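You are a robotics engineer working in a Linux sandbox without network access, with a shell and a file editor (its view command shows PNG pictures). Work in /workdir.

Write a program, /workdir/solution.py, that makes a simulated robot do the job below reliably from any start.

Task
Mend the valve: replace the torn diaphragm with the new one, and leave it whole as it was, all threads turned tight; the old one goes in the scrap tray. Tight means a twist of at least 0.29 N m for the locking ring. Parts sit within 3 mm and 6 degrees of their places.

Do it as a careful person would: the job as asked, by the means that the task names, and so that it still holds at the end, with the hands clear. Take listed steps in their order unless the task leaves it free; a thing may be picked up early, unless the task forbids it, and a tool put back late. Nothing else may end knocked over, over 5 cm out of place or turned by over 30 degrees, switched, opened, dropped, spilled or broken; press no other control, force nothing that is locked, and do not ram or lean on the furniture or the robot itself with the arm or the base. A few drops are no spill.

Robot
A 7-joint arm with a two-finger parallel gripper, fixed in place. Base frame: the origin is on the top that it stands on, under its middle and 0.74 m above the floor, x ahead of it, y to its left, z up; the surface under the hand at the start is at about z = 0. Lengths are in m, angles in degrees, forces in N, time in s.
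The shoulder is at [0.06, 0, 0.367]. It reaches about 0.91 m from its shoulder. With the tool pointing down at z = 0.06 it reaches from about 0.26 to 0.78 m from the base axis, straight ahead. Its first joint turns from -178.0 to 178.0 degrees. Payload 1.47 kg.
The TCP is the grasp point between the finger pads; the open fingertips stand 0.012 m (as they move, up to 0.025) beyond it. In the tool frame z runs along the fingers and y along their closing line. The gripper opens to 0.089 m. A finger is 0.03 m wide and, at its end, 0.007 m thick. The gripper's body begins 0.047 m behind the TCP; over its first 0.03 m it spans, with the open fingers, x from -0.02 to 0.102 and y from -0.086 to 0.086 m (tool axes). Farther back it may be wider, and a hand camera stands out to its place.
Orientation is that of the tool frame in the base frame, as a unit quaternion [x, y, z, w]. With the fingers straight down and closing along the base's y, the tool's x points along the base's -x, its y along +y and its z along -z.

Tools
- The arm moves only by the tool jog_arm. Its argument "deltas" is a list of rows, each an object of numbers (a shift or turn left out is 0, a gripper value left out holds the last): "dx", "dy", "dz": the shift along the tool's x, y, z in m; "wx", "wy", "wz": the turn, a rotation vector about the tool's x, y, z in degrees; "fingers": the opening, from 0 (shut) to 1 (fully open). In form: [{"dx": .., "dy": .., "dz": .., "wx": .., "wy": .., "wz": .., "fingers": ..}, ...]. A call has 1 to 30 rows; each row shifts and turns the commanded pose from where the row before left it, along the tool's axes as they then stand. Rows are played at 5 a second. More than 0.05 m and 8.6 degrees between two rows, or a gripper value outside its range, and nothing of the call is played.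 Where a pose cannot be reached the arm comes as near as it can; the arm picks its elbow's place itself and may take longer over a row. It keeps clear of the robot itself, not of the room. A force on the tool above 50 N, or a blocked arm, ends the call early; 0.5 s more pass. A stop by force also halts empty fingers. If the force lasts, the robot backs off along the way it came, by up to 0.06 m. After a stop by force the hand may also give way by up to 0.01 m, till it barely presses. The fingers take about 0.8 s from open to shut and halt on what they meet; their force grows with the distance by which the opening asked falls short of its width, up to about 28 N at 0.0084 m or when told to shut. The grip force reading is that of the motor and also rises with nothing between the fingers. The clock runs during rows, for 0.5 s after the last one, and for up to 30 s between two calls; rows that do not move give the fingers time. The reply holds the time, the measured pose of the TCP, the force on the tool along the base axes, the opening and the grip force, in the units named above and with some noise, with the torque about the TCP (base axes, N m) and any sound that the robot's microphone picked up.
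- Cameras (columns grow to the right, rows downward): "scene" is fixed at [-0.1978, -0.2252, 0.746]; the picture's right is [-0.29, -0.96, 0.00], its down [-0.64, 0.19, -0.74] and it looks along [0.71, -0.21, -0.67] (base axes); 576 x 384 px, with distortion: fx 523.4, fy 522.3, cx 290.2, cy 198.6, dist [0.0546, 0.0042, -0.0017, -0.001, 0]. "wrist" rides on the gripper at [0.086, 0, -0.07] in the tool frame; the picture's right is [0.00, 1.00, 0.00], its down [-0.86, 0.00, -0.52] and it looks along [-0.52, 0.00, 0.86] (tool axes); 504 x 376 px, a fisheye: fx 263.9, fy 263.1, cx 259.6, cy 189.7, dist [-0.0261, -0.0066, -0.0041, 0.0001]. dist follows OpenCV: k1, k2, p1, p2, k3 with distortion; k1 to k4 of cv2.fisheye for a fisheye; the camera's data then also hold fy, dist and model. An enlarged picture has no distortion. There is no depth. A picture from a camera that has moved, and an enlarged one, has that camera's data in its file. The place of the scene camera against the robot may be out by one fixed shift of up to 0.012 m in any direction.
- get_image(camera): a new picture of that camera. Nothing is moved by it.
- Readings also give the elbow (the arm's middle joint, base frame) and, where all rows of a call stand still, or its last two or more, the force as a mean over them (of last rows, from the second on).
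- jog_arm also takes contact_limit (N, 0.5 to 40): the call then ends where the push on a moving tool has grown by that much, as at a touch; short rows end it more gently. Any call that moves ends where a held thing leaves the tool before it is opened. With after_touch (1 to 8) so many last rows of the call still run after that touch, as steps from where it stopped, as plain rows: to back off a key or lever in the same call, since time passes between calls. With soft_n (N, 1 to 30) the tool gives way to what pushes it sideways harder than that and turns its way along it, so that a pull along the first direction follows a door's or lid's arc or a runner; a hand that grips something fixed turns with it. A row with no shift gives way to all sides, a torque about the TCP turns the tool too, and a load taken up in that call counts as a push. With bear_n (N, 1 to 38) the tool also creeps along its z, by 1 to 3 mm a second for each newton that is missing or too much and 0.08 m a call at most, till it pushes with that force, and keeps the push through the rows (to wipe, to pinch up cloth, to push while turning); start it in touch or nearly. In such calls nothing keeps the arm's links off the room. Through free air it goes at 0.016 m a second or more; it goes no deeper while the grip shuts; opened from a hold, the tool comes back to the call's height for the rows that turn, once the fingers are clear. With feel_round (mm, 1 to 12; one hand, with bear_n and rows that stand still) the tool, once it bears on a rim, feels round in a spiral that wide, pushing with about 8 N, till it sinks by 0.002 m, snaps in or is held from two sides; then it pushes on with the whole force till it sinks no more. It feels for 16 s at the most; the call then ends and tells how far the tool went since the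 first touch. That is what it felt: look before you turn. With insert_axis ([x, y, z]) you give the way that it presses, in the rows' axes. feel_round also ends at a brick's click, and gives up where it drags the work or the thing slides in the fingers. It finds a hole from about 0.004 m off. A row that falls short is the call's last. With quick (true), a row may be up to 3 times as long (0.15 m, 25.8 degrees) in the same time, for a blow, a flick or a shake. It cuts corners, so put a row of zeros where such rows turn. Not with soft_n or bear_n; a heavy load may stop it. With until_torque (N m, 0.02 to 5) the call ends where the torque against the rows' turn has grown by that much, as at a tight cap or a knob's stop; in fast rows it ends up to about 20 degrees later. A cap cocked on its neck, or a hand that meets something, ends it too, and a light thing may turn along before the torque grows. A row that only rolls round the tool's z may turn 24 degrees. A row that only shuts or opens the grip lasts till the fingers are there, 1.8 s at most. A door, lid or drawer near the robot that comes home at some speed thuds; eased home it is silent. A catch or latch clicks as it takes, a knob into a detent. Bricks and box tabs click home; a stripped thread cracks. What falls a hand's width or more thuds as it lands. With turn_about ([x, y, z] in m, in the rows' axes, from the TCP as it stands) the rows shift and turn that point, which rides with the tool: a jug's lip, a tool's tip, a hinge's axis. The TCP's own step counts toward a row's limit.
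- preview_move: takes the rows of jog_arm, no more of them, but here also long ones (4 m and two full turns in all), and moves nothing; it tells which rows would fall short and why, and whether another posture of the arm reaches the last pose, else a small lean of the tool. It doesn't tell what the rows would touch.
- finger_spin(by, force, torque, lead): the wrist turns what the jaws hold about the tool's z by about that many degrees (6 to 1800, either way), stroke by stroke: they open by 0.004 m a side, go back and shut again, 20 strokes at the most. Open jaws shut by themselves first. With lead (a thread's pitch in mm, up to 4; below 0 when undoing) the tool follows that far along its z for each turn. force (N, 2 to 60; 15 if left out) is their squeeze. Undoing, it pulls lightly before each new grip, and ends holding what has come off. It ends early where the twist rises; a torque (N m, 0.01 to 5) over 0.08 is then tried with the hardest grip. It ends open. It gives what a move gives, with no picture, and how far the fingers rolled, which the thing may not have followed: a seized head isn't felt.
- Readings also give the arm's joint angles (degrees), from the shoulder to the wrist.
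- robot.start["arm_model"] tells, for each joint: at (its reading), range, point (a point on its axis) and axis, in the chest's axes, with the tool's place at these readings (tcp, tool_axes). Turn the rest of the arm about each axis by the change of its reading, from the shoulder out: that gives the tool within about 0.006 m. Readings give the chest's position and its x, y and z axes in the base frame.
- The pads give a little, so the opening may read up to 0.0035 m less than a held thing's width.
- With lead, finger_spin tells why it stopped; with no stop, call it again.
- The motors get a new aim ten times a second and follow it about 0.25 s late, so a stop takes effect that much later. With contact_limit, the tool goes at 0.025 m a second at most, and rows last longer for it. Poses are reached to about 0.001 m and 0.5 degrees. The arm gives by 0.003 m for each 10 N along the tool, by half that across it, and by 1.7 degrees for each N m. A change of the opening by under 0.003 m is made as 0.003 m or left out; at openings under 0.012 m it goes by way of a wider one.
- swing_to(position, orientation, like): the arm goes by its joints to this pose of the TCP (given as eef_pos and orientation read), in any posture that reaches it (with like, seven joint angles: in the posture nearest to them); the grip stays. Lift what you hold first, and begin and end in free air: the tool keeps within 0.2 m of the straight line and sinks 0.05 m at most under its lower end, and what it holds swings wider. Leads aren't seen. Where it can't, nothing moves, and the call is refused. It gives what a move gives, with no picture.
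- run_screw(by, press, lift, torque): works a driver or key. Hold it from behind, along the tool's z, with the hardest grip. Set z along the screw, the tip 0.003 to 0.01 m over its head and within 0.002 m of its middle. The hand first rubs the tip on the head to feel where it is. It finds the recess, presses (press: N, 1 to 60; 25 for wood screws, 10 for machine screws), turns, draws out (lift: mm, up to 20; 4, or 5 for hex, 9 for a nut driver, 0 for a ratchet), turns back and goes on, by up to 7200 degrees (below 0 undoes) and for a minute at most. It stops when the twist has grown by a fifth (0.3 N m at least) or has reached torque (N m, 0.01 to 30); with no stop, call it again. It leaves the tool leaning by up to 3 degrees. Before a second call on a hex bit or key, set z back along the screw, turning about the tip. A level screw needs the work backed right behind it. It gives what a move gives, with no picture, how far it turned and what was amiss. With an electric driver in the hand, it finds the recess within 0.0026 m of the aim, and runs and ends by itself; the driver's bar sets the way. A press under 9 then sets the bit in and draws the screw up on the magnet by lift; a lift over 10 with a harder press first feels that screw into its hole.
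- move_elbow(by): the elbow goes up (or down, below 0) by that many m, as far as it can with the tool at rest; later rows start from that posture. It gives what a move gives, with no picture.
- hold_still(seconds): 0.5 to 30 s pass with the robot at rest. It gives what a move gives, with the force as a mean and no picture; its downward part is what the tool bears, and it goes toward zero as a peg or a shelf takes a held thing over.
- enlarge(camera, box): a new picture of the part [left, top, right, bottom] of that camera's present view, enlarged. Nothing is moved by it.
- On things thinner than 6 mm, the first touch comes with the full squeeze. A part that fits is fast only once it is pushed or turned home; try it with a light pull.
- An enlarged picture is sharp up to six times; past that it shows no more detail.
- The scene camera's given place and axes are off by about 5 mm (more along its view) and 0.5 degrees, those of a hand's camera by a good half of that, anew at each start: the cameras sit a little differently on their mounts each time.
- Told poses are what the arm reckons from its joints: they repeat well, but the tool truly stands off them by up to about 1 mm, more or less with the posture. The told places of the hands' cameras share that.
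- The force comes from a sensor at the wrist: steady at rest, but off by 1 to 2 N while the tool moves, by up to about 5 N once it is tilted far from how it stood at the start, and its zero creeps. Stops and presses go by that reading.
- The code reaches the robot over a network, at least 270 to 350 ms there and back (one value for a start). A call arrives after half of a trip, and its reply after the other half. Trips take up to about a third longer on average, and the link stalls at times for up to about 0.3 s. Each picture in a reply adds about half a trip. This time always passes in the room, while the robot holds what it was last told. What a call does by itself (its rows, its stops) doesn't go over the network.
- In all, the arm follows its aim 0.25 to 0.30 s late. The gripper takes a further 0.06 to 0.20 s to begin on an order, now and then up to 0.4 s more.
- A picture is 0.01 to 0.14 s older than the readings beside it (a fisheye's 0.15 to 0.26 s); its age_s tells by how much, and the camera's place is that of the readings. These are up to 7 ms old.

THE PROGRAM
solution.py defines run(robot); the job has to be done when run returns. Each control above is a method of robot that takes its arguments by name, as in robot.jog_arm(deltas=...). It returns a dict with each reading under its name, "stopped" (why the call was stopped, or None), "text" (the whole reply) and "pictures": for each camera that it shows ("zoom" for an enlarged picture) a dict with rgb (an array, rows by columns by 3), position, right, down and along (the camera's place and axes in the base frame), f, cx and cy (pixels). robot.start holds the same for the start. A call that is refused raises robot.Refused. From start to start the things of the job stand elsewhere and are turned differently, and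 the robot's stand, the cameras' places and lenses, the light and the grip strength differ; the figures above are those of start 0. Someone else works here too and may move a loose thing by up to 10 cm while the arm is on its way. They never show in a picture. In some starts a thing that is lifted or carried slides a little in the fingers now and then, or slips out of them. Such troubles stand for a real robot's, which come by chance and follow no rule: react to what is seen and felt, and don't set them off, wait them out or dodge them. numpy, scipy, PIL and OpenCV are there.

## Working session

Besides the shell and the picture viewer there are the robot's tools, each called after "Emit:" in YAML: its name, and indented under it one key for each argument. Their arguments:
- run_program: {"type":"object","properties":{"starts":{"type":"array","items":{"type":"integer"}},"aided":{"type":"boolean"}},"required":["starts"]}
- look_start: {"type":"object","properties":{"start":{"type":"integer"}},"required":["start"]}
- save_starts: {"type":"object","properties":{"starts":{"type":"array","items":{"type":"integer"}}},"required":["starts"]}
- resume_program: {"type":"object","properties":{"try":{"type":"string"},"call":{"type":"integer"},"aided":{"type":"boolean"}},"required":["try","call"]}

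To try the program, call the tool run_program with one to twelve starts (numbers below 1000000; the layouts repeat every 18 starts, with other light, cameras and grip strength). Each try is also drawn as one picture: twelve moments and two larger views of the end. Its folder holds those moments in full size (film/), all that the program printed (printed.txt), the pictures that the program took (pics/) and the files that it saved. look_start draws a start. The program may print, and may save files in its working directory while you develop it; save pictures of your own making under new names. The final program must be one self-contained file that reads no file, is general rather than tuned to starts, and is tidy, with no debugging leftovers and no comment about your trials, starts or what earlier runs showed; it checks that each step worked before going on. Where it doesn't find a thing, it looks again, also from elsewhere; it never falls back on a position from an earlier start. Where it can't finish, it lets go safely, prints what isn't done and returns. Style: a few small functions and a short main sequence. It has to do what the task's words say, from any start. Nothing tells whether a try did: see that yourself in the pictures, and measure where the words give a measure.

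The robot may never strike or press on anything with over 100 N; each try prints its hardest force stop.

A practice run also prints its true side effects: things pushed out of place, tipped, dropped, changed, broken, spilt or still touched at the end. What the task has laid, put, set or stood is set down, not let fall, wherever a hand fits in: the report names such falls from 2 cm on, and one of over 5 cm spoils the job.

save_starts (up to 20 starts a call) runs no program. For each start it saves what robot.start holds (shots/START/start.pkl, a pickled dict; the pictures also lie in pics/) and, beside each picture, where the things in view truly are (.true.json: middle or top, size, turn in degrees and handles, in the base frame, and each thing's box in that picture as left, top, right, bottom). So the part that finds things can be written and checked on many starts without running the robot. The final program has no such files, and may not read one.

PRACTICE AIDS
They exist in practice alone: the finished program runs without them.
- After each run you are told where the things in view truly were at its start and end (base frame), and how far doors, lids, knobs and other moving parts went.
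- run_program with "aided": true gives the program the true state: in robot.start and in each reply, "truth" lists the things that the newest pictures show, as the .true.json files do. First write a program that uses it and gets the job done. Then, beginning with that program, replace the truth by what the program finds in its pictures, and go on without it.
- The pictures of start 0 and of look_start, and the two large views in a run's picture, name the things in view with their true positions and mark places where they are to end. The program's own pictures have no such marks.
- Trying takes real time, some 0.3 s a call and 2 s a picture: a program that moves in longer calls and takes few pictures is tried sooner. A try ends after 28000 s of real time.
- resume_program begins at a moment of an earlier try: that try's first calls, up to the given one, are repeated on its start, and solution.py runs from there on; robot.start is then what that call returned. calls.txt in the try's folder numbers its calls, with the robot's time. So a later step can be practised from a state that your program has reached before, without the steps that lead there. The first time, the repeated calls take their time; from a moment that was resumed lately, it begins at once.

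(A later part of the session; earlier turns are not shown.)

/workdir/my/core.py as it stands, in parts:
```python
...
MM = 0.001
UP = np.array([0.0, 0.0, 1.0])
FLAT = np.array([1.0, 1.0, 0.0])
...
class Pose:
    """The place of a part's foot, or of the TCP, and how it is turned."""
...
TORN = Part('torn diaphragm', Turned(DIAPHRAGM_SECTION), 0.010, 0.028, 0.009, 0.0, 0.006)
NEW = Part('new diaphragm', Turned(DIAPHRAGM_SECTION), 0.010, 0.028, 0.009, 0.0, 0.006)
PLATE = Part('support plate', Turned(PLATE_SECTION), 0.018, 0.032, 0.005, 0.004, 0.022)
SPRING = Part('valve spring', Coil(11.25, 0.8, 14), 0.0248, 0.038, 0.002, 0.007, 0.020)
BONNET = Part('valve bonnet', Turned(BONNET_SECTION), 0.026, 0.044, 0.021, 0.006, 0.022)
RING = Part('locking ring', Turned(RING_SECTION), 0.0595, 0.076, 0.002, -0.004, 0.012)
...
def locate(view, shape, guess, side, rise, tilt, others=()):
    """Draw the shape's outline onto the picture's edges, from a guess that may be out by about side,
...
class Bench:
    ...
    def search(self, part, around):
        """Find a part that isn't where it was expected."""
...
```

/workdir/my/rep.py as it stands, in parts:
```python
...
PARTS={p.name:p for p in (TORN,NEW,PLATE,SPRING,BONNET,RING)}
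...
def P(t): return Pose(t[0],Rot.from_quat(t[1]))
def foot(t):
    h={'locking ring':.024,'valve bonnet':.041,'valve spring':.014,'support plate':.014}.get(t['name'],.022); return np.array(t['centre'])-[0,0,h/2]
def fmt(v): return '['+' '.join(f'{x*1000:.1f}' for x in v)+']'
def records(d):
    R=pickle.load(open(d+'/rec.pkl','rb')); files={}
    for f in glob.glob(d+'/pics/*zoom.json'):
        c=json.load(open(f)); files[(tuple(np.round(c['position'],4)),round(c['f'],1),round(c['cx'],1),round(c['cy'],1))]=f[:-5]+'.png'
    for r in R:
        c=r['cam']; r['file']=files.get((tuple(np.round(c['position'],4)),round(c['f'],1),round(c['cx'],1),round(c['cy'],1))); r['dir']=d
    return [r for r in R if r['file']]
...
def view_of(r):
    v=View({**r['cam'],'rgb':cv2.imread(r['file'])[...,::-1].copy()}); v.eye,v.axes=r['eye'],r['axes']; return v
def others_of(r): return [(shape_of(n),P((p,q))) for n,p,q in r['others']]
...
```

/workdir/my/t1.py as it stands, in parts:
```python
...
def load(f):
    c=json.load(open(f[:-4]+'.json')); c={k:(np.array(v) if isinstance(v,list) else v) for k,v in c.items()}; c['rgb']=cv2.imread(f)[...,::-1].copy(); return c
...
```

```bash
cd /workdir && awk '/STEP fit valve spring/{f=1} /STEP fit valve bonnet/{f=0} f' runs/019_start119/log.txt | cut -c1-175 | grep -v " 1  p.*F\[-\?0\.[0-4], -\?0\.[0-4], -\?0\.[0-4]\]" | tail -42; grep -B3 -A3 "TROUBLE.*slipped" runs/019_start12[01]/log.txt | cut -c1-190
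```

```text
STEP fit valve spring call 247
   #250 t391.8 7  p[407.0 -463.7 127.1] w38.0 F[0.2, -0.4, 0.0] M-0.03  
   #251 t393.5 4  p[405.8 -463.6 50.7] w38.0 F[-0.2, 0.0, 0.0] M-0.02  
  SEE #252 valve spring reach_round<take share 0.71 at [406.4 -464.3 -0.0] tilt 0.0 dguess [0.1 0.1 -0.0] err [0.4 -0.3 -0.0] ttilt 0
   #259 t402.2 7 contact_limit=3 p[406.2 -464.0 27.1] w38.0 F[-0.2, -0.1, 0.2] M-0.01  
  SEE #260 valve spring reach_round<take share 0.82 at [406.1 -464.1 -0.0] tilt 0.0 dguess [-0.3 0.2 -0.0] err [0.1 -0.1 -0.0] ttilt 0
   #263 t408.1 11  p[405.9 -464.2 130.1] w24.8 F[-0.2, -0.1, -0.2] M-0.02  
   #264 t410.5 7  p[481.3 -268.6 131.5] w24.8 F[0.1, -0.2, 0.2] M-0.02  
  SEE #266 valve spring look_at_load<insert share 0.75 at [481.7 -268.8 99.0] tilt 0.2 dguess [-0.1 0.1 -0.4] err [0.7 0.2 0.0] ttilt 0
   #268 t414.2 2 contact_limit=3 p[483.6 -270.3 116.8] w24.8 F[-0.4, -0.2, -0.1] M-0.02  
   #271 t418.1 13 contact_limit=3 p[483.0 -270.8 111.2] w24.8 F[-0.2, -0.2, 0.6] M-0.02 STOP 
   #272 t421.9 15 bear_n=5 soft_n=1 p[482.6 -270.7 110.4] w24.8 F[-0.2, 0.0, 5.5] M-0.02  
TROUBLE 272 the valve spring does not go home
   #273 t423.5 4  p[482.6 -270.0 147.7] w24.8 F[-0.1, -0.1, -0.1] M-0.03  
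   #274 t424.7 2  p[480.3 -269.0 123.4] w24.4 F[-0.5, -0.6, 0.0] M-0.02  
  SEE #275 valve spring look_at_load<insert share 0.70 at [480.1 -269.2 96.9] tilt 0.2 dguess [0.1 -0.1 1.2] err [0.1 -0.2 0.9] ttilt 0
   #277 t427.4 2 contact_limit=3 p[482.4 -270.7 115.6] w24.4 F[-0.2, -0.2, 0.1] M-0.01  
   #281 t432.2 12 contact_limit=3 p[483.0 -270.3 110.5] w24.4 F[-0.3, 0.0, 0.3] M-0.02 STOP 
   #282 t436.0 15 bear_n=5 soft_n=1 p[482.1 -270.4 106.1] w24.4 F[-0.4, 0.0, -0.1] M-0.02  
TROUBLE 282 the valve spring does not go home
   #283 t437.8 5  p[482.6 -270.5 150.2] w24.4 F[-0.3, 0.0, -0.1] M-0.02  
   #284 t439.0 2  p[481.1 -269.3 125.3] w24.4 F[-0.6, 0.2, -0.2] M-0.02  
  SEE #285 valve spring look_at_load<insert share 0.75 at [480.9 -269.4 98.3] tilt 0.6 dguess [0.1 -0.1 -0.5] err [-0.1 -0.4 -0.7] ttilt 1
   #287 t441.7 2 contact_limit=3 p[482.8 -270.3 116.3] w24.4 F[-0.3, 0.1, 0.0] M-0.01  
   #289 t444.8 13 contact_limit=3 p[483.2 -270.7 109.9] w24.4 F[-0.2, 0.0, 0.3] M-0.03 STOP 
   #290 t448.6 15 bear_n=5 soft_n=1 p[483.0 -269.8 99.0] w24.0 F[-1.7, 0.7, 4.3] M-0.01  
   #292 t451.4 2  p[482.7 -269.4 123.8] w38.0 F[-0.5, -0.1, 0.4] M-0.02  
  SEE #293 valve spring is_seated<fit share 0.77 at [482.7 -270.7 73.4] tilt 0.0 dguess [1.7 -1.5 0.4] err [-0.3 -0.7 0.4] ttilt 0
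runs/019_start120/log.txt-   #163 t291.1 13  p[495.2 -507.8 134.7] w18.0 F[-0.4, -0.6, -0.2] M0.0  
runs/019_start120/log.txt-   #164 t292.9 4  p[494.9 -507.5 62.7] w18.0 F[-0.7, -0.6, 0.0] M0.01  
runs/019_start120/log.txt-   #165 t295.1 5 contact_limit=3 p[495.2 -507.6 38.2] w0.0 F[-0.4, -0.6, -0.1] M0.0 STOP NOTE stopped in row 5: the held thing left the tool; the commanded pose is 
runs/019_start120/log.txt:TROUBLE 165 the support plate slipped out of the fingers
runs/019_start120/log.txt-   #166 t296.4 1  p[495.3 -507.7 39.2] w15.8 F[-0.4, -1.0, 1.2] M0.0  
runs/019_start120/log.txt-   #167 t298.5 6  p[494.8 -506.3 149.7] w15.8 F[-0.7, -0.8, -0.6] M0.0  
runs/019_start120/log.txt-   #168 t301.4 10  p[494.7 -506.6 338.8] w15.8 F[-0.6, -0.6, -0.5] M0.01  
--
runs/019_start121/log.txt-   #120 t224.5 1  p[304.1 -233.3 100.8] w24.9 F[0.3, 0.6, -0.3] M0.01  
runs/019_start121/log.txt-   #121 t227.2 3  p[304.0 -232.6 130.3] w24.9 F[0.5, 0.5, -0.4] M0.01  
runs/019_start121/log.txt-   #122 t230.1 9  p[348.6 -472.0 130.8] w0.0 F[0.6, 0.4, -0.6] M0.01 STOP NOTE heard: thud | stopped in row 9: the held thing left the tool; the commanded pose is n
runs/019_start121/log.txt:TROUBLE 122 the valve spring slipped out of the fingers
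runs/019_start121/log.txt-   #123 t231.3 1  p[348.5 -471.9 130.9] w16.0 F[0.3, 0.5, -0.4] M0.0  
runs/019_start121/log.txt-      MOVED valve spring [453.0 -487.0 13.0]->[488.0 -526.0 5.0] tilt 90
runs/019_start121/log.txt-   #124 t232.3 1  p[348.3 -471.6 150.5] w16.0 F[-0.1, 0.4, -0.4] M0.0  
```

```bash
cd /workdir && grep -E "MOUNT|is_seated" runs/019_start119/log.txt | cut -c1-175; awk '/STEP fit support plate/{f=1} /STEP fit valve spring/{f=0} f' runs/019_start119/log.txt | cut -c1-175 | tail -12; python3 - <<'E'
import glob,re
for d in sorted(glob.glob('runs/01[789]_*')):
    L=open(d+'/log.txt').read().split('\n'); w=0; last=None
    for i,l in enumerate(L):
        m=re.search(r'#(\d+) t\S+ 1  p\[(\S+) (\S+) (\S+)\] w(2[45]\.\d) F(\[.*\]) M(\S+)',l)
        mw=re.search(r' w(\S+) F',l)
        if 'SEE' in l and 'valve spring' in l: last=l
        if m and w>35 and 95<float(m[4])<110 and last:
            s=re.search(r'at \[(\S+) (\S+) (\S+)\]',last)
            came=any('MOVED support plate' in x for x in L[i+1:i+4])
            print(d[5:],m[1],'z',m[4],'w',m[5],'off',round(float(m[2])-float(s[1]),1),round(float(m[3])-float(s[2]),1),m[6],m[7],'CAME' if came else '')
        if mw: w=float(mw[1])
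E
```

```text
MOUNT [1.6 -0.4 2.6] [-0.16  0.   -0.01] valve [481.0 -269.2 66.0] yaw 48.0
  SEE #215 new diaphragm is_seated<fit share 0.93 at [481.1 -269.5 65.9] tilt 0.0 dguess [0.1 -0.3 -0.1] err [0.1 -0.5 -0.1] ttilt 0
  SEE #247 support plate is_seated<fit share 0.91 at [482.5 -270.7 70.2] tilt 0.0 dguess [1.5 -1.4 0.2] err [1.5 -1.7 0.2] ttilt 0
  SEE #293 valve spring is_seated<fit share 0.77 at [482.7 -270.7 73.4] tilt 0.0 dguess [1.7 -1.5 0.4] err [-0.3 -0.7 0.4] ttilt 0
  SEE #328 valve bonnet is_seated<fit share 0.82 at [480.8 -270.1 71.7] tilt 0.1 dguess [-0.3 -0.8 -0.3] err [0.8 -0.1 -0.8] ttilt 0
  SEE #410 locking ring is_seated<fit share 0.73 at [481.0 -269.2 61.8] tilt 0.2 dguess [-0.0 0.0 -0.2] err [-0.0 -0.2 -0.2] ttilt 0
   #236 t373.1 1  p[481.5 -268.9 128.9] w18.0 F[-0.1, 0.0, 0.1] M-0.02  
   #237 t374.3 2 contact_limit=3 p[480.3 -268.9 121.1] w18.0 F[-0.2, -0.1, 0.2] M-0.02  
   #238 t375.3 1  p[480.6 -268.9 120.4] w18.0 F[-0.3, -0.1, 0.0] M-0.01  
   #239 t376.3 1  p[480.5 -269.9 120.4] w18.0 F[-0.3, -0.1, 0.1] M-0.01  
   #240 t377.3 1  p[481.6 -269.8 120.3] w18.0 F[-0.3, 0.0, 0.0] M-0.01  
   #241 t378.3 1  p[480.4 -269.8 121.2] w18.0 F[-0.2, 0.0, 0.1] M0.0  
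   #242 t379.3 1  p[481.4 -269.2 120.2] w18.0 F[-0.3, 0.3, 0.0] M-0.03  
   #243 t380.3 1  p[481.0 -269.9 120.9] w18.0 F[-0.2, 0.0, 0.1] M-0.02  
   #244 t384.2 16 contact_limit=3 p[481.2 -269.8 100.4] w18.0 F[-0.2, 0.0, 0.8] M-0.02 STOP 
   #245 t385.6 1  p[481.1 -269.8 100.4] w32.0 F[-0.3, -0.2, 0.0] M-0.02  
   #246 t386.8 2  p[479.7 -268.9 124.5] w32.0 F[-0.1, 0.0, 0.2] M-0.03  
  SEE #247 support plate is_seated<fit share 0.91 at [482.5 -270.7 70.2] tilt 0.0 dguess [1.5 -1.4 0.2] err [1.5 -1.7 0.2] ttilt 0
017_start1 136 z 100.6 w 24.8 off 0.1 -0.5 [0.1, 0.0, 0.1] -0.01 
017_start1 302 z 101.2 w 24.8 off -0.4 0.3 [0.1, 0.1, 0.4] -0.01 
017_start100 139 z 100.5 w 24.8 off -0.5 -0.6 [0.4, 0.1, -0.8] 0.02 
017_start101 139 z 100.2 w 24.8 off 0.3 0.5 [0.2, 0.3, -0.1] 0.02 
017_start102 148 z 100.5 w 24.8 off -0.6 0.3 [0.4, -0.3, -0.3] 0.0 
017_start102 305 z 101.6 w 24.4 off -0.4 0.6 [0.3, -0.1, -0.2] 0.01 CAME
017_start103 137 z 100.4 w 24.8 off 0.1 0.4 [-0.1, 0.2, 0.1] 0.0 
017_start104 151 z 100.6 w 24.8 off -0.1 0.6 [-0.2, 0.0, 0.0] 0.0 
017_start105 135 z 99.8 w 24.8 off 0.1 -0.3 [0.2, -0.1, -0.2] 0.0 
017_start105 285 z 100.1 w 24.8 off 0.0 0.0 [0.1, 0.1, 0.1] 0.0 
017_start105 315 z 99.8 w 24.8 off 0.0 1.0 [-0.2, -0.1, -0.4] -0.01 CAME
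017_start16 126 z 100.6 w 24.8 off -0.4 0.9 [0.1, -0.4, 0.0] 0.01 
017_start2 128 z 99.5 w 24.8 off -0.2 0.0 [-0.1, -0.4, 0.3] 0.0 
017_start9 138 z 101.2 w 24.8 off -0.7 -0.6 [0.2, -0.3, -0.2] -0.01 
018_start10 124 z 101.0 w 24.8 off 0.7 0.1 [-0.4, 0.5, 0.0] 0.0 
018_start102 132 z 99.9 w 24.8 off 0.0 0.3 [0.1, -0.1, -0.1] 0.0 
018_start105 142 z 99.6 w 24.8 off 1.0 -0.2 [0.0, 0.1, -0.2] 0.0 
018_start106 138 z 100.3 w 24.8 off -0.2 0.4 [-0.4, 0.1, -0.2] 0.01 
018_start107 135 z 100.1 w 24.8 off -0.2 0.0 [-0.4, -0.2, 0.2] 0.01 
018_start108 142 z 99.9 w 24.8 off 0.2 0.3 [-0.3, 0.1, 0.0] 0.0 
018_start109 134 z 100.8 w 24.4 off 0.4 0.2 [0.1, -0.2, 0.1] -0.02 
018_start110 138 z 100.0 w 24.9 off 0.1 0.7 [0.1, 0.4, -0.2] 0.0 
018_start111 130 z 101.2 w 24.8 off -0.2 0.4 [0.8, 0.1, 0.8] -0.01 
018_start112 131 z 100.1 w 25.0 off 0.3 -0.4 [0.2, 0.1, -0.4] -0.01 
018_start113 130 z 100.0 w 24.7 off 0.4 0.0 [0.3, -0.1, -0.4] 0.01 
018_start114 128 z 100.5 w 24.9 off 0.3 -0.2 [-0.3, -0.2, 0.5] 0.01 
019_start115 153 z 101.3 w 24.8 off 0.2 -0.1 [-0.2, 0.2, -0.1] -0.01 CAME
019_start116 120 z 100.4 w 24.9 off 0.3 0.3 [0.0, 0.3, 0.3] 0.01 
019_start117 137 z 100.3 w 24.8 off 0.5 -0.2 [-0.5, 0.8, 0.3] 0.0 
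019_start118 152 z 100.4 w 24.8 off 0.2 0.1 [0.0, -0.2, 0.2] -0.01 
019_start119 132 z 100.6 w 24.8 off 0.3 0.0 [-0.2, -0.2, 0.0] 0.0 
019_start120 137 z 100.1 w 24.8 off 0.6 0.3 [-0.4, -0.7, -0.2] 0.0 
019_start121 120 z 100.8 w 24.9 off 0.6 0.1 [0.3, 0.6, -0.3] 0.01 
019_start122 139 z 99.9 w 24.8 off 0.2 0.2 [0.1, 0.1, -0.3] -0.01 
019_start123 126 z 100.0 w 24.8 off 0.0 0.5 [0.0, -0.1, 0.1] 0.0 
019_start124 126 z 99.9 w 24.8 off -0.1 0.2 [-0.3, -0.1, 0.3] 0.01 
019_start125 144 z 100.5 w 24.8 off 0.0 -0.3 [0.1, -0.4, -0.3] 0.0 
019_start126 129 z 100.2 w 24.9 off 0.2 0.1 [0.2, 0.2, 0.0] -0.01 
```

```bash
cd /workdir && cat > my/t7.py <<'E'
from rep import *
import re
rows=[]
for d in sorted(glob.glob('runs/01[89]_*')):
    L=open(d+'/log.txt').read(); pos={int(m[1]):np.array([float(m[2]),float(m[3]),float(m[4])])*MM for m in re.finditer(r'#(\d+) t\S+ .*? p\[(\S+) (\S+) (\S+)\]',L)}
    RR=[r for r in pickle.load(open(d+'/rec.pkl','rb')) if r['truth'] and r['n']-1 in pos and r['who'][0] in('is_seated','reach_round','set_down') and r['share']>.5]
    for r in RR:
        c=r['cam']
        if not(0.05<P(r['pose']).pos[2]<0.08): continue
        rows.append((d,r,np.array(c['position'])-pos[r['n']-1],P(r['pose']).pos-foot(r['truth'])))
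from collections import defaultdict
B=defaultdict(list)
for x in rows: B[x[0]].append(x)
out=[]
for d,xs in B.items():
    m=np.median([x[2] for x in xs],0); e=np.median([x[3] for x in xs],0)
    for x in xs: out.append((np.linalg.norm((x[3]-e)[:2]),d,x[1]['n'],x[1]['name'],x[1]['who'][0],x[2]-m,x[3]-e,x[1]['cam'].get('age_s')))
out.sort(key=lambda o:-o[0])
for o in out[:14]: print(f'{o[0]*1e3:.1f}',*o[1:5],'cam-tool dev',fmt(o[5]),'err',fmt(o[6]),o[7])
D=np.array([np.linalg.norm(o[5]) for o in out]); print(len(D),np.percentile(D*1e3,[50,75,90,95,99,100]).round(2))
E
python3 my/t7.py; python3 my/rep.py 2 runs/019_start119 247:plate 215:new
```

```text
2.0 runs/019_start119 247 support plate is_seated cam-tool dev [1.5 -1.2 0.3] err [1.5 -1.4 0.3] 0.166
1.3 runs/018_start114 20 locking ring reach_round cam-tool dev [-0.1 -0.8 0.0] err [-0.2 -1.3 -0.0] 0.251
1.1 runs/018_start105 275 valve spring is_seated cam-tool dev [0.1 0.1 -0.1] err [-0.9 0.7 -0.2] 0.228
1.1 runs/019_start125 275 support plate is_seated cam-tool dev [0.3 -0.0 0.5] err [-0.1 -1.1 0.4] 0.214
1.0 runs/018_start109 276 valve spring is_seated cam-tool dev [0.1 0.0 -0.4] err [0.6 0.8 -1.2] 0.218
1.0 runs/019_start124 269 valve spring is_seated cam-tool dev [-0.2 -0.1 -0.4] err [0.6 -0.8 -1.3] 0.21
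1.0 runs/018_start107 175 torn diaphragm reach_round cam-tool dev [0.4 0.3 0.2] err [0.8 -0.5 0.1] 0.228
0.9 runs/018_start111 286 valve spring is_seated cam-tool dev [0.4 0.1 -0.4] err [0.6 -0.7 -0.6] 0.242
0.9 runs/018_start113 319 valve bonnet is_seated cam-tool dev [0.3 -0.5 0.4] err [0.6 -0.7 -0.6] 0.174
0.9 runs/018_start111 314 valve bonnet is_seated cam-tool dev [0.2 0.0 -0.1] err [0.9 -0.4 -0.5] 0.226
0.9 runs/019_start123 169 torn diaphragm reach_round cam-tool dev [-0.3 0.4 0.1] err [-0.9 -0.1 0.1] 0.207
0.9 runs/018_start110 299 valve spring is_seated cam-tool dev [0.0 -0.4 -0.5] err [0.5 -0.7 0.4] 0.222
0.9 runs/018_start110 234 new diaphragm is_seated cam-tool dev [0.0 0.2 0.2] err [0.7 0.5 0.1] 0.217
0.9 runs/019_start126 258 support plate is_seated cam-tool dev [0.0 0.3 -0.2] err [0.4 0.8 0.4] 0.197
342 [0.36 0.52 0.73 1.   1.96 2.55]
```

View /workdir/my/t.png

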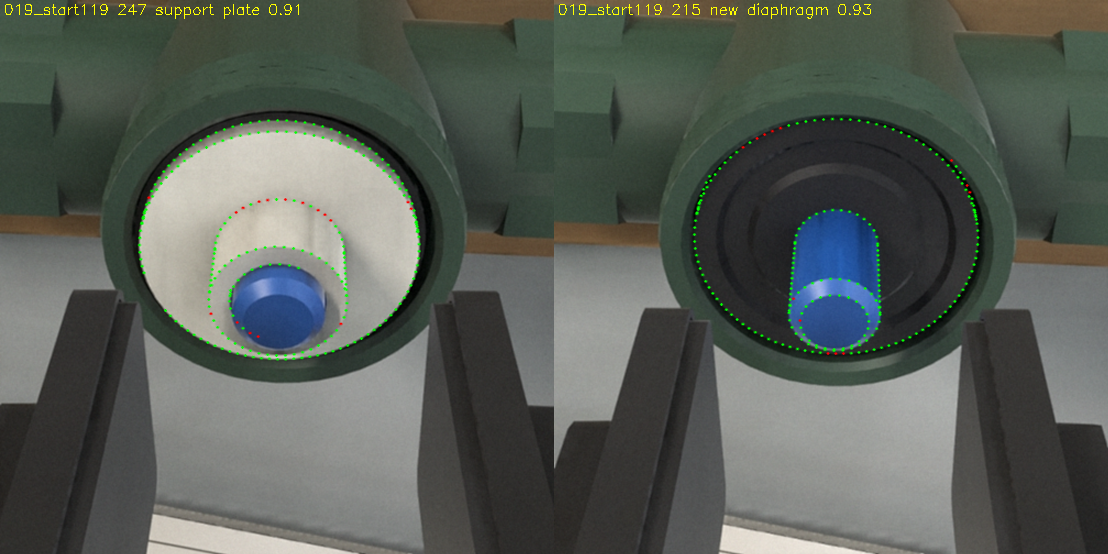

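```bash
cd /workdir && sed -n '150,156p' runs/019_start115/calls.txt | cut -c1-200; cat > solution.py <<'E'
import numpy as np
def show(tag,r):
    T={t['name']:t for t in r.get('truth') or []}
    print(tag,np.round(np.array(r['eef_pos'])*1e3,1),round(r['gripper_width']*1e3,1),r['force'],r['torque'],[(n[:9],T[n]['centre'],T[n]['tilt']) for n in ('valve spring','support plate','torn diaphragm') if n in T])
def run(robot):
    show('start',robot.start)
    for i in range(8): show('up',robot.jog_arm(deltas=[{'dz':-0.0015}]))
    show('up',robot.jog_arm(deltas=[{'dz':-0.01}]*2))
    robot.enlarge(camera='wrist',box=[200,120,320,260])
    show('wait',robot.hold_still(seconds=5))
E
```

```text
150 253.8 s jog_arm
151 254.8 s jog_arm
152 255.9 s jog_arm
153 257.3 s jog_arm
154 260.0 s jog_arm
155 262.3 s jog_arm
156 264.1 s jog_arm
```

Emit:
resume_program:
  try: "019_start115"
  call: 153
  aided: true

```text
start 115: the program ran to its end; ended at 274 s after 11 calls; force stops 0; side effects: valve spring is still touched; picture: runs/020_start115/film.png
truly, at the start (base frame, m): new diaphragm middle [0.52, -0.428, 0.011], turned -96.0 degrees; valve bonnet middle [0.41, -0.198, 0.093], turned -45.0 degrees; locking ring middle [0.41, -0.198, 0.074], turned -45.0 degrees; valve scrap top [0.622, -0.34, 0.004], turned -45.0 degrees
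truly, at the end (base frame, m): new diaphragm middle [0.52, -0.428, 0.011], turned -96.0 degrees; support plate middle [0.41, -0.198, 0.108], turned -45.0 degrees; valve spring middle [0.41, -0.198, 0.111], turned -45.0 degrees; valve bonnet middle [0.38, -0.364, 0.021], turned -45.0 degrees; locking ring middle [0.319, -0.288, 0.012], turned 111.0 degrees; torn diaphragm middle [0.41, -0.198, 0.077], turned -45.0 degrees; valve scrap top [0.622, -0.34, 0.004], turned -45.0 degrees; leaflet middle [0.477, 0.023, 0.133], turned -35.0 degrees; scrap tray middle [0.622, -0.34, 0.012], turned -45.0 degrees
start [ 409.7 -197.2  101. ] 24.8 [-0.2, 0.2, -0.1] [-0.02, -0.02, -0.01] []
up [ 409.7 -197.3  102.1] 24.8 [-0.2, 0.3, -0.4] [-0.04, -0.01, 0.0] []
up [ 409.5 -197.3  103.3] 24.8 [-0.1, 0.2, -0.2] [-0.02, 0.01, 0.0] []
up [ 409.5 -196.9  105. ] 24.8 [-0.1, 0.1, -0.3] [-0.01, 0.0, -0.01] []
up [ 409.5 -197.2  106.2] 24.8 [-0.3, 0.2, -0.2] [-0.02, -0.02, -0.01] []
up [ 409.4 -197.1  108.1] 24.8 [-0.3, 0.2, -0.3] [-0.03, -0.03, -0.02] []
up [ 409.5 -196.9  109.2] 24.8 [-0.3, -0.1, -0.3] [0.02, -0.04, -0.01] []
up [ 409.8 -198.   111.6] 24.8 [-0.2, 0.1, -0.2] [-0.02, -0.01, -0.01] []
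up [ 409.8 -197.8  112.7] 24.8 [-0.2, -0.1, -0.3] [0.01, -0.02, -0.01] []
up [ 409.7 -197.5  132.5] 24.8 [0.0, -0.1, -0.1] [0.02, 0.01, -0.01] []
wait [ 409.6 -197.5  132.4] 24.8 [0.0, 0.0, -0.2] [0.02, 0.0, -0.01] [('valve spr', [0.41, -0.198, 0.111], 0), ('support p', [0.41, -0.198, 0.108], 0), ('torn diap', [0.41, -0.198, 0.077], 0)]
```

```bash
cd /workdir && ls runs/020_start115/pics | tail -4; cat > solution.py <<'E'
import numpy as np
def show(tag,r):
    T={t['name']:t for t in r.get('truth') or []}
    print(tag,np.round(np.array(r['eef_pos'])*1e3,1),round(r['gripper_width']*1e3,1),r['force'],r['torque'],r['grip_force'],[(n[:9],T[n]['centre'],T[n]['tilt'],T[n]['yaw']) for n in ('valve spring','support plate') if n in T])
def look(robot,tag):
    robot.enlarge(camera='wrist',box=[200,120,320,260]); show(tag,robot.hold_still(seconds=0.5))
def run(robot):
    look(robot,'start')
    for k in range(3):
        robot.jog_arm(deltas=[{'dz':-0.005}]*2); look(robot,'up')
        robot.jog_arm(deltas=[{'dz':0.002}]*5,contact_limit=3); look(robot,'down')
        robot.jog_arm(deltas=[{'fingers':0.038/0.089}]); look(robot,'open')
        robot.jog_arm(deltas=[{'fingers':0}]); look(robot,'shut')
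E
```

```text
196_zoom.json
196_zoom.png
```

Emit:
resume_program:
  try: "019_start115"
  call: 153
  aided: true

```text
start 115: the program ran to its end; ended at 300 s after 38 calls; force stops 0; side effects: valve spring is still touched; picture: runs/021_start115/film.png
truly, at the start (base frame, m): new diaphragm middle [0.52, -0.428, 0.011], turned -96.0 degrees; valve bonnet middle [0.41, -0.198, 0.093], turned -45.0 degrees; locking ring middle [0.41, -0.198, 0.074], turned -45.0 degrees; valve scrap top [0.622, -0.34, 0.004], turned -45.0 degrees
truly, at the end (base frame, m): new diaphragm middle [0.52, -0.428, 0.011], turned -96.0 degrees; support plate middle [0.41, -0.199, 0.077], turned -45.0 degrees; valve spring middle [0.409, -0.198, 0.08], turned -45.0 degrees; valve bonnet middle [0.38, -0.364, 0.021], turned -45.0 degrees; locking ring middle [0.319, -0.288, 0.012], turned 111.0 degrees; torn diaphragm middle [0.41, -0.198, 0.077], turned -45.0 degrees; valve scrap top [0.622, -0.34, 0.004], turned -45.0 degrees; leaflet middle [0.477, 0.023, 0.133], turned -35.0 degrees; scrap tray middle [0.622, -0.34, 0.012], turned -45.0 degrees
start [ 409.8 -197.2  101. ] 24.8 [-0.2, 0.1, -0.1] [-0.02, -0.02, -0.01] 27.8 [('valve spr', [0.41, -0.198, 0.08], 0, -45.0), ('support p', [0.41, -0.198, 0.077], 0, -45.0)]
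up [ 409.3 -197.6  110.4] 24.8 [0.0, -0.1, -0.3] [0.03, 0.01, -0.01] 27.8 [('valve spr', [0.409, -0.199, 0.089], 0, -45.0), ('support p', [0.409, -0.199, 0.086], 0, -45.0)]
down [ 409.6 -197.7  101.1] 24.8 [-0.1, 0.2, 0.5] [-0.01, 0.01, -0.01] 28.0 [('valve spr', [0.41, -0.199, 0.08], 0, -45.0), ('support p', [0.41, -0.199, 0.077], 0, -45.0)]
open [ 409.6 -197.7  101.1] 38.1 [0.0, 0.1, 0.3] [0.0, 0.01, 0.0] 0.1 [('valve spr', [0.41, -0.199, 0.08], 0, -45.0), ('support p', [0.41, -0.199, 0.077], 0, -45.0)]
shut [ 409.6 -197.6  101. ] 24.8 [0.0, 0.1, 0.4] [-0.01, 0.01, -0.01] 27.8 [('valve spr', [0.41, -0.199, 0.08], 0, -45.0), ('support p', [0.41, -0.199, 0.077], 0, -45.0)]
up [ 409.4 -197.7  111.2] 24.8 [0.3, 0.0, -0.1] [0.01, 0.06, -0.01] 28.0 [('valve spr', [0.41, -0.198, 0.09], 0, -45.0), ('support p', [0.41, -0.199, 0.077], 0, -45.0)]
down [ 409.1 -197.6  101. ] 24.8 [-0.2, 0.2, -0.1] [-0.02, 0.0, -0.01] 27.8 [('valve spr', [0.41, -0.198, 0.08], 0, -45.0), ('support p', [0.41, -0.199, 0.077], 0, -45.0)]
open [ 409.1 -197.6  101. ] 38.1 [-0.1, 0.2, 0.0] [-0.02, 0.0, 0.0] 0.0 [('valve spr', [0.41, -0.199, 0.08], 0, -45.0), ('support p', [0.41, -0.199, 0.077], 0, -45.0)]
shut [ 409.1 -197.6  100.9] 24.8 [-0.2, 0.2, 0.0] [-0.03, -0.01, 0.0] 28.0 [('valve spr', [0.41, -0.199, 0.08], 0, -45.0), ('support p', [0.41, -0.199, 0.077], 0, -45.0)]
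up [ 409.1 -197.7  111.5] 24.8 [-0.2, 0.0, -0.3] [0.0, -0.01, -0.01] 27.7 [('valve spr', [0.409, -0.199, 0.09], 0, -45.0), ('support p', [0.41, -0.199, 0.077], 0, -45.0)]
down [ 409.5 -197.6  101.5] 24.8 [-0.2, 0.1, -0.4] [0.0, -0.01, 0.0] 28.3 [('valve spr', [0.41, -0.198, 0.081], 0, -45.0), ('support p', [0.41, -0.199, 0.077], 0, -45.0)]
open [ 409.4 -197.5  101.4] 38.1 [-0.2, 0.2, -0.4] [-0.01, 0.0, -0.01] 0.1 [('valve spr', [0.41, -0.199, 0.08], 0, -45.0), ('support p', [0.41, -0.199, 0.077], 0, -45.0)]
shut [ 409.4 -197.5  101.4] 24.8 [-0.3, 0.1, -0.4] [0.0, -0.02, -0.01] 27.8 [('valve spr', [0.409, -0.199, 0.08], 0, -45.0), ('support p', [0.41, -0.199, 0.077], 0, -45.0)]
```

```bash
cd /workdir && grep "look_at_load" runs/01[789]_*/log.txt | python3 -c "
import sys,re
for l in sys.stdin:
    m=re.search(r'dguess \[(\S+) (\S+) (\S+)\]',l)
    if max(abs(float(x)) for x in m.groups())>1.3: print(l[5:170].rstrip())
"; grep -h -B4 "TROUBLE.*slipped" runs/017_start2/log.txt runs/018_start113/log.txt | cut -c1-150; grep -h "MOVED" runs/012_start[29]/printed.txt runs/013_start9/printed.txt | head -8 | cut -c1-150
```

```text
017_start101/log.txt:  SEE #216 new diaphragm look_at_load<insert share 0.72 at [479.5 -268.0 80.6] tilt 0.4 dguess [-0.4 0.4 -1.7] err [-0.5 -0.0 -0.4] ttilt 0
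017_start102/log.txt:  SEE #358 valve spring look_at_load<insert share 0.56 at [374.0 -162.0 100.2] tilt 9.2 dguess [0.1 -0.0 1.9] err [-1.0 -0.0 2.2] ttilt 0
017_start105/log.txt:  SEE #317 valve spring look_at_load<insert share 0.63 at [443.4 -303.9 97.0] tilt 6.7 dguess [-0.3 0.5 1.6] err [-1.6 -0.9 1.0] ttilt 0
017_start9/log.txt:  SEE #343 valve spring look_at_load<insert share 0.70 at [408.3 -198.8 93.7] tilt 5.1 dguess [-0.1 0.1 -1.4] err [-1.7 -1.8 1.7] ttilt 1
   #145 t267.0 1  p[374.8 -304.4 101.0] w32.0 F[-0.1, -0.6, 0.3] M0.0  
   #146 t268.4 1  p[374.8 -304.4 101.0] w18.0 F[0.0, -0.7, 0.4] M0.0  
   #147 t271.1 4  p[374.5 -303.9 133.8] w18.0 F[0.1, -0.6, 0.0] M0.0  
   #148 t273.0 9  p[215.5 -313.4 133.8] w0.0 F[-0.1, -0.6, 0.3] M-0.02 STOP NOTE heard: thud | stopped in row 6: the held thing left the tool; the com
TROUBLE 148 the support plate slipped out of the fingers
--
   #234 t380.4 1  p[480.5 -509.1 29.9] w31.9 F[0.1, 0.0, -0.1] M0.01  
   #235 t381.8 1  p[480.8 -509.5 30.2] w17.9 F[0.2, 0.0, -0.2] M0.0  
   #236 t384.9 11  p[480.9 -510.0 132.4] w17.9 F[0.1, 0.2, -0.4] M0.0  
   #237 t386.4 9  p[479.7 -418.8 132.9] w0.0 F[0.0, 0.1, -0.2] M0.02 STOP NOTE heard: thud | stopped in row 4: the held thing left the tool; the comma
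TROUBLE 237 the support plate slipped out of the fingers
   #209 t343.7 MOVED valve spring [ 0.303 -0.231  0.014] -> [ 0.306 -0.236  0.007] tilt 0 tcp [ 0.4097 -0.1984  0.1275]
```

```bash
cd /workdir && cat > my/t8.py <<'E'
# false-positive study: search-like use on overview pictures, and wrong shapes on close pictures
from rep import *
from collections import defaultdict
from multiprocessing import Pool
def job(d):
    out=[]
    for r in records(d)[::3]:
        if r['name']=='whole' or r['who'][0]=='look_at_load': continue
        v=view_of(r); g=P(r['guess']); oth=[o for o in others_of(r)]
        for p in (NEW,PLATE,SPRING,BONNET,RING):
            if p.name[-5:]==r['name'][-5:]: continue
            z=g.pos[2]
            if z>0.05: z=0.066+p.seat
            o=[(s,q) for s,q in oth if s is not p.shape and not (p is NEW and s is TORN.shape)]
            if z>0.05 and (p.seat<PARTS[r['name']].seat and p is not RING or r['name']=='locking ring' or r['name']=='valve bonnet'): continue
            pose,sh=locate(v,p.shape,Pose(g.pos*FLAT+z*UP),5*MM,0.5*MM,2,o); out.append((p.name,r['name'],'V' if z>.05 else 'T',sh))
    return out
if __name__=='__main__':
    G=defaultdict(list)
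    for o in Pool(4).map(job,sorted(glob.glob('runs/01[89]_*'))):
        for a,b,c,s in o: G[(a,b,c)].append(s)
    for k in sorted(G): print(k,len(G[k]),np.percentile(G[k],[50,90,100]).round(2))
E
nproc; python3 my/t8.py
```

```text
2
('locking ring', 'new diaphragm', 'T') 23 [0.09 0.14 0.17]
('locking ring', 'new diaphragm', 'V') 21 [0.19 0.23 0.27]
('locking ring', 'support plate', 'T') 3 [0.09 0.1  0.1 ]
('locking ring', 'support plate', 'V') 24 [0.19 0.24 0.25]
('locking ring', 'torn diaphragm', 'V') 22 [0.18 0.22 0.25]
('locking ring', 'valve bonnet', 'T') 21 [0.13 0.15 0.18]
('locking ring', 'valve spring', 'T') 37 [0.15 0.19 0.21]
('locking ring', 'valve spring', 'V') 25 [0.2  0.22 0.26]
('new diaphragm', 'locking ring', 'T') 3 [0.16 0.2  0.21]
('new diaphragm', 'support plate', 'T') 3 [0.36 0.38 0.38]
('new diaphragm', 'valve bonnet', 'T') 21 [0.19 0.28 0.29]
('new diaphragm', 'valve spring', 'T') 37 [0.3  0.36 0.64]
('support plate', 'locking ring', 'T') 3 [0.13 0.2  0.21]
('support plate', 'new diaphragm', 'T') 23 [0.25 0.32 0.33]
('support plate', 'new diaphragm', 'V') 21 [0.35 0.37 0.38]
('support plate', 'torn diaphragm', 'V') 22 [0.38 0.44 0.46]
('support plate', 'valve bonnet', 'T') 21 [0.17 0.18 0.21]
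('support plate', 'valve spring', 'T') 37 [0.35 0.44 0.52]
('valve bonnet', 'locking ring', 'T') 3 [0.14 0.15 0.15]
('valve bonnet', 'new diaphragm', 'T') 23 [0.16 0.18 0.22]
('valve bonnet', 'new diaphragm', 'V') 21 [0.23 0.26 0.3 ]
('valve bonnet', 'support plate', 'T') 3 [0.11 0.17 0.19]
('valve bonnet', 'support plate', 'V') 24 [0.21 0.23 0.27]
('valve bonnet', 'torn diaphragm', 'V') 22 [0.25 0.28 0.3 ]
('valve bonnet', 'valve spring', 'T') 37 [0.18 0.21 0.71]
('valve spring', 'locking ring', 'T') 3 [0.14 0.2  0.22]
('valve spring', 'new diaphragm', 'T') 23 [0.22 0.27 0.33]
('valve spring', 'new diaphragm', 'V') 21 [0.26 0.29 0.31]
('valve spring', 'support plate', 'T') 3 [0.16 0.18 0.18]
('valve spring', 'support plate', 'V') 24 [0.23 0.26 0.33]
('valve spring', 'torn diaphragm', 'V') 22 [0.27 0.31 0.34]
('valve spring', 'valve bonnet', 'T') 21 [0.17 0.2  0.21]
```

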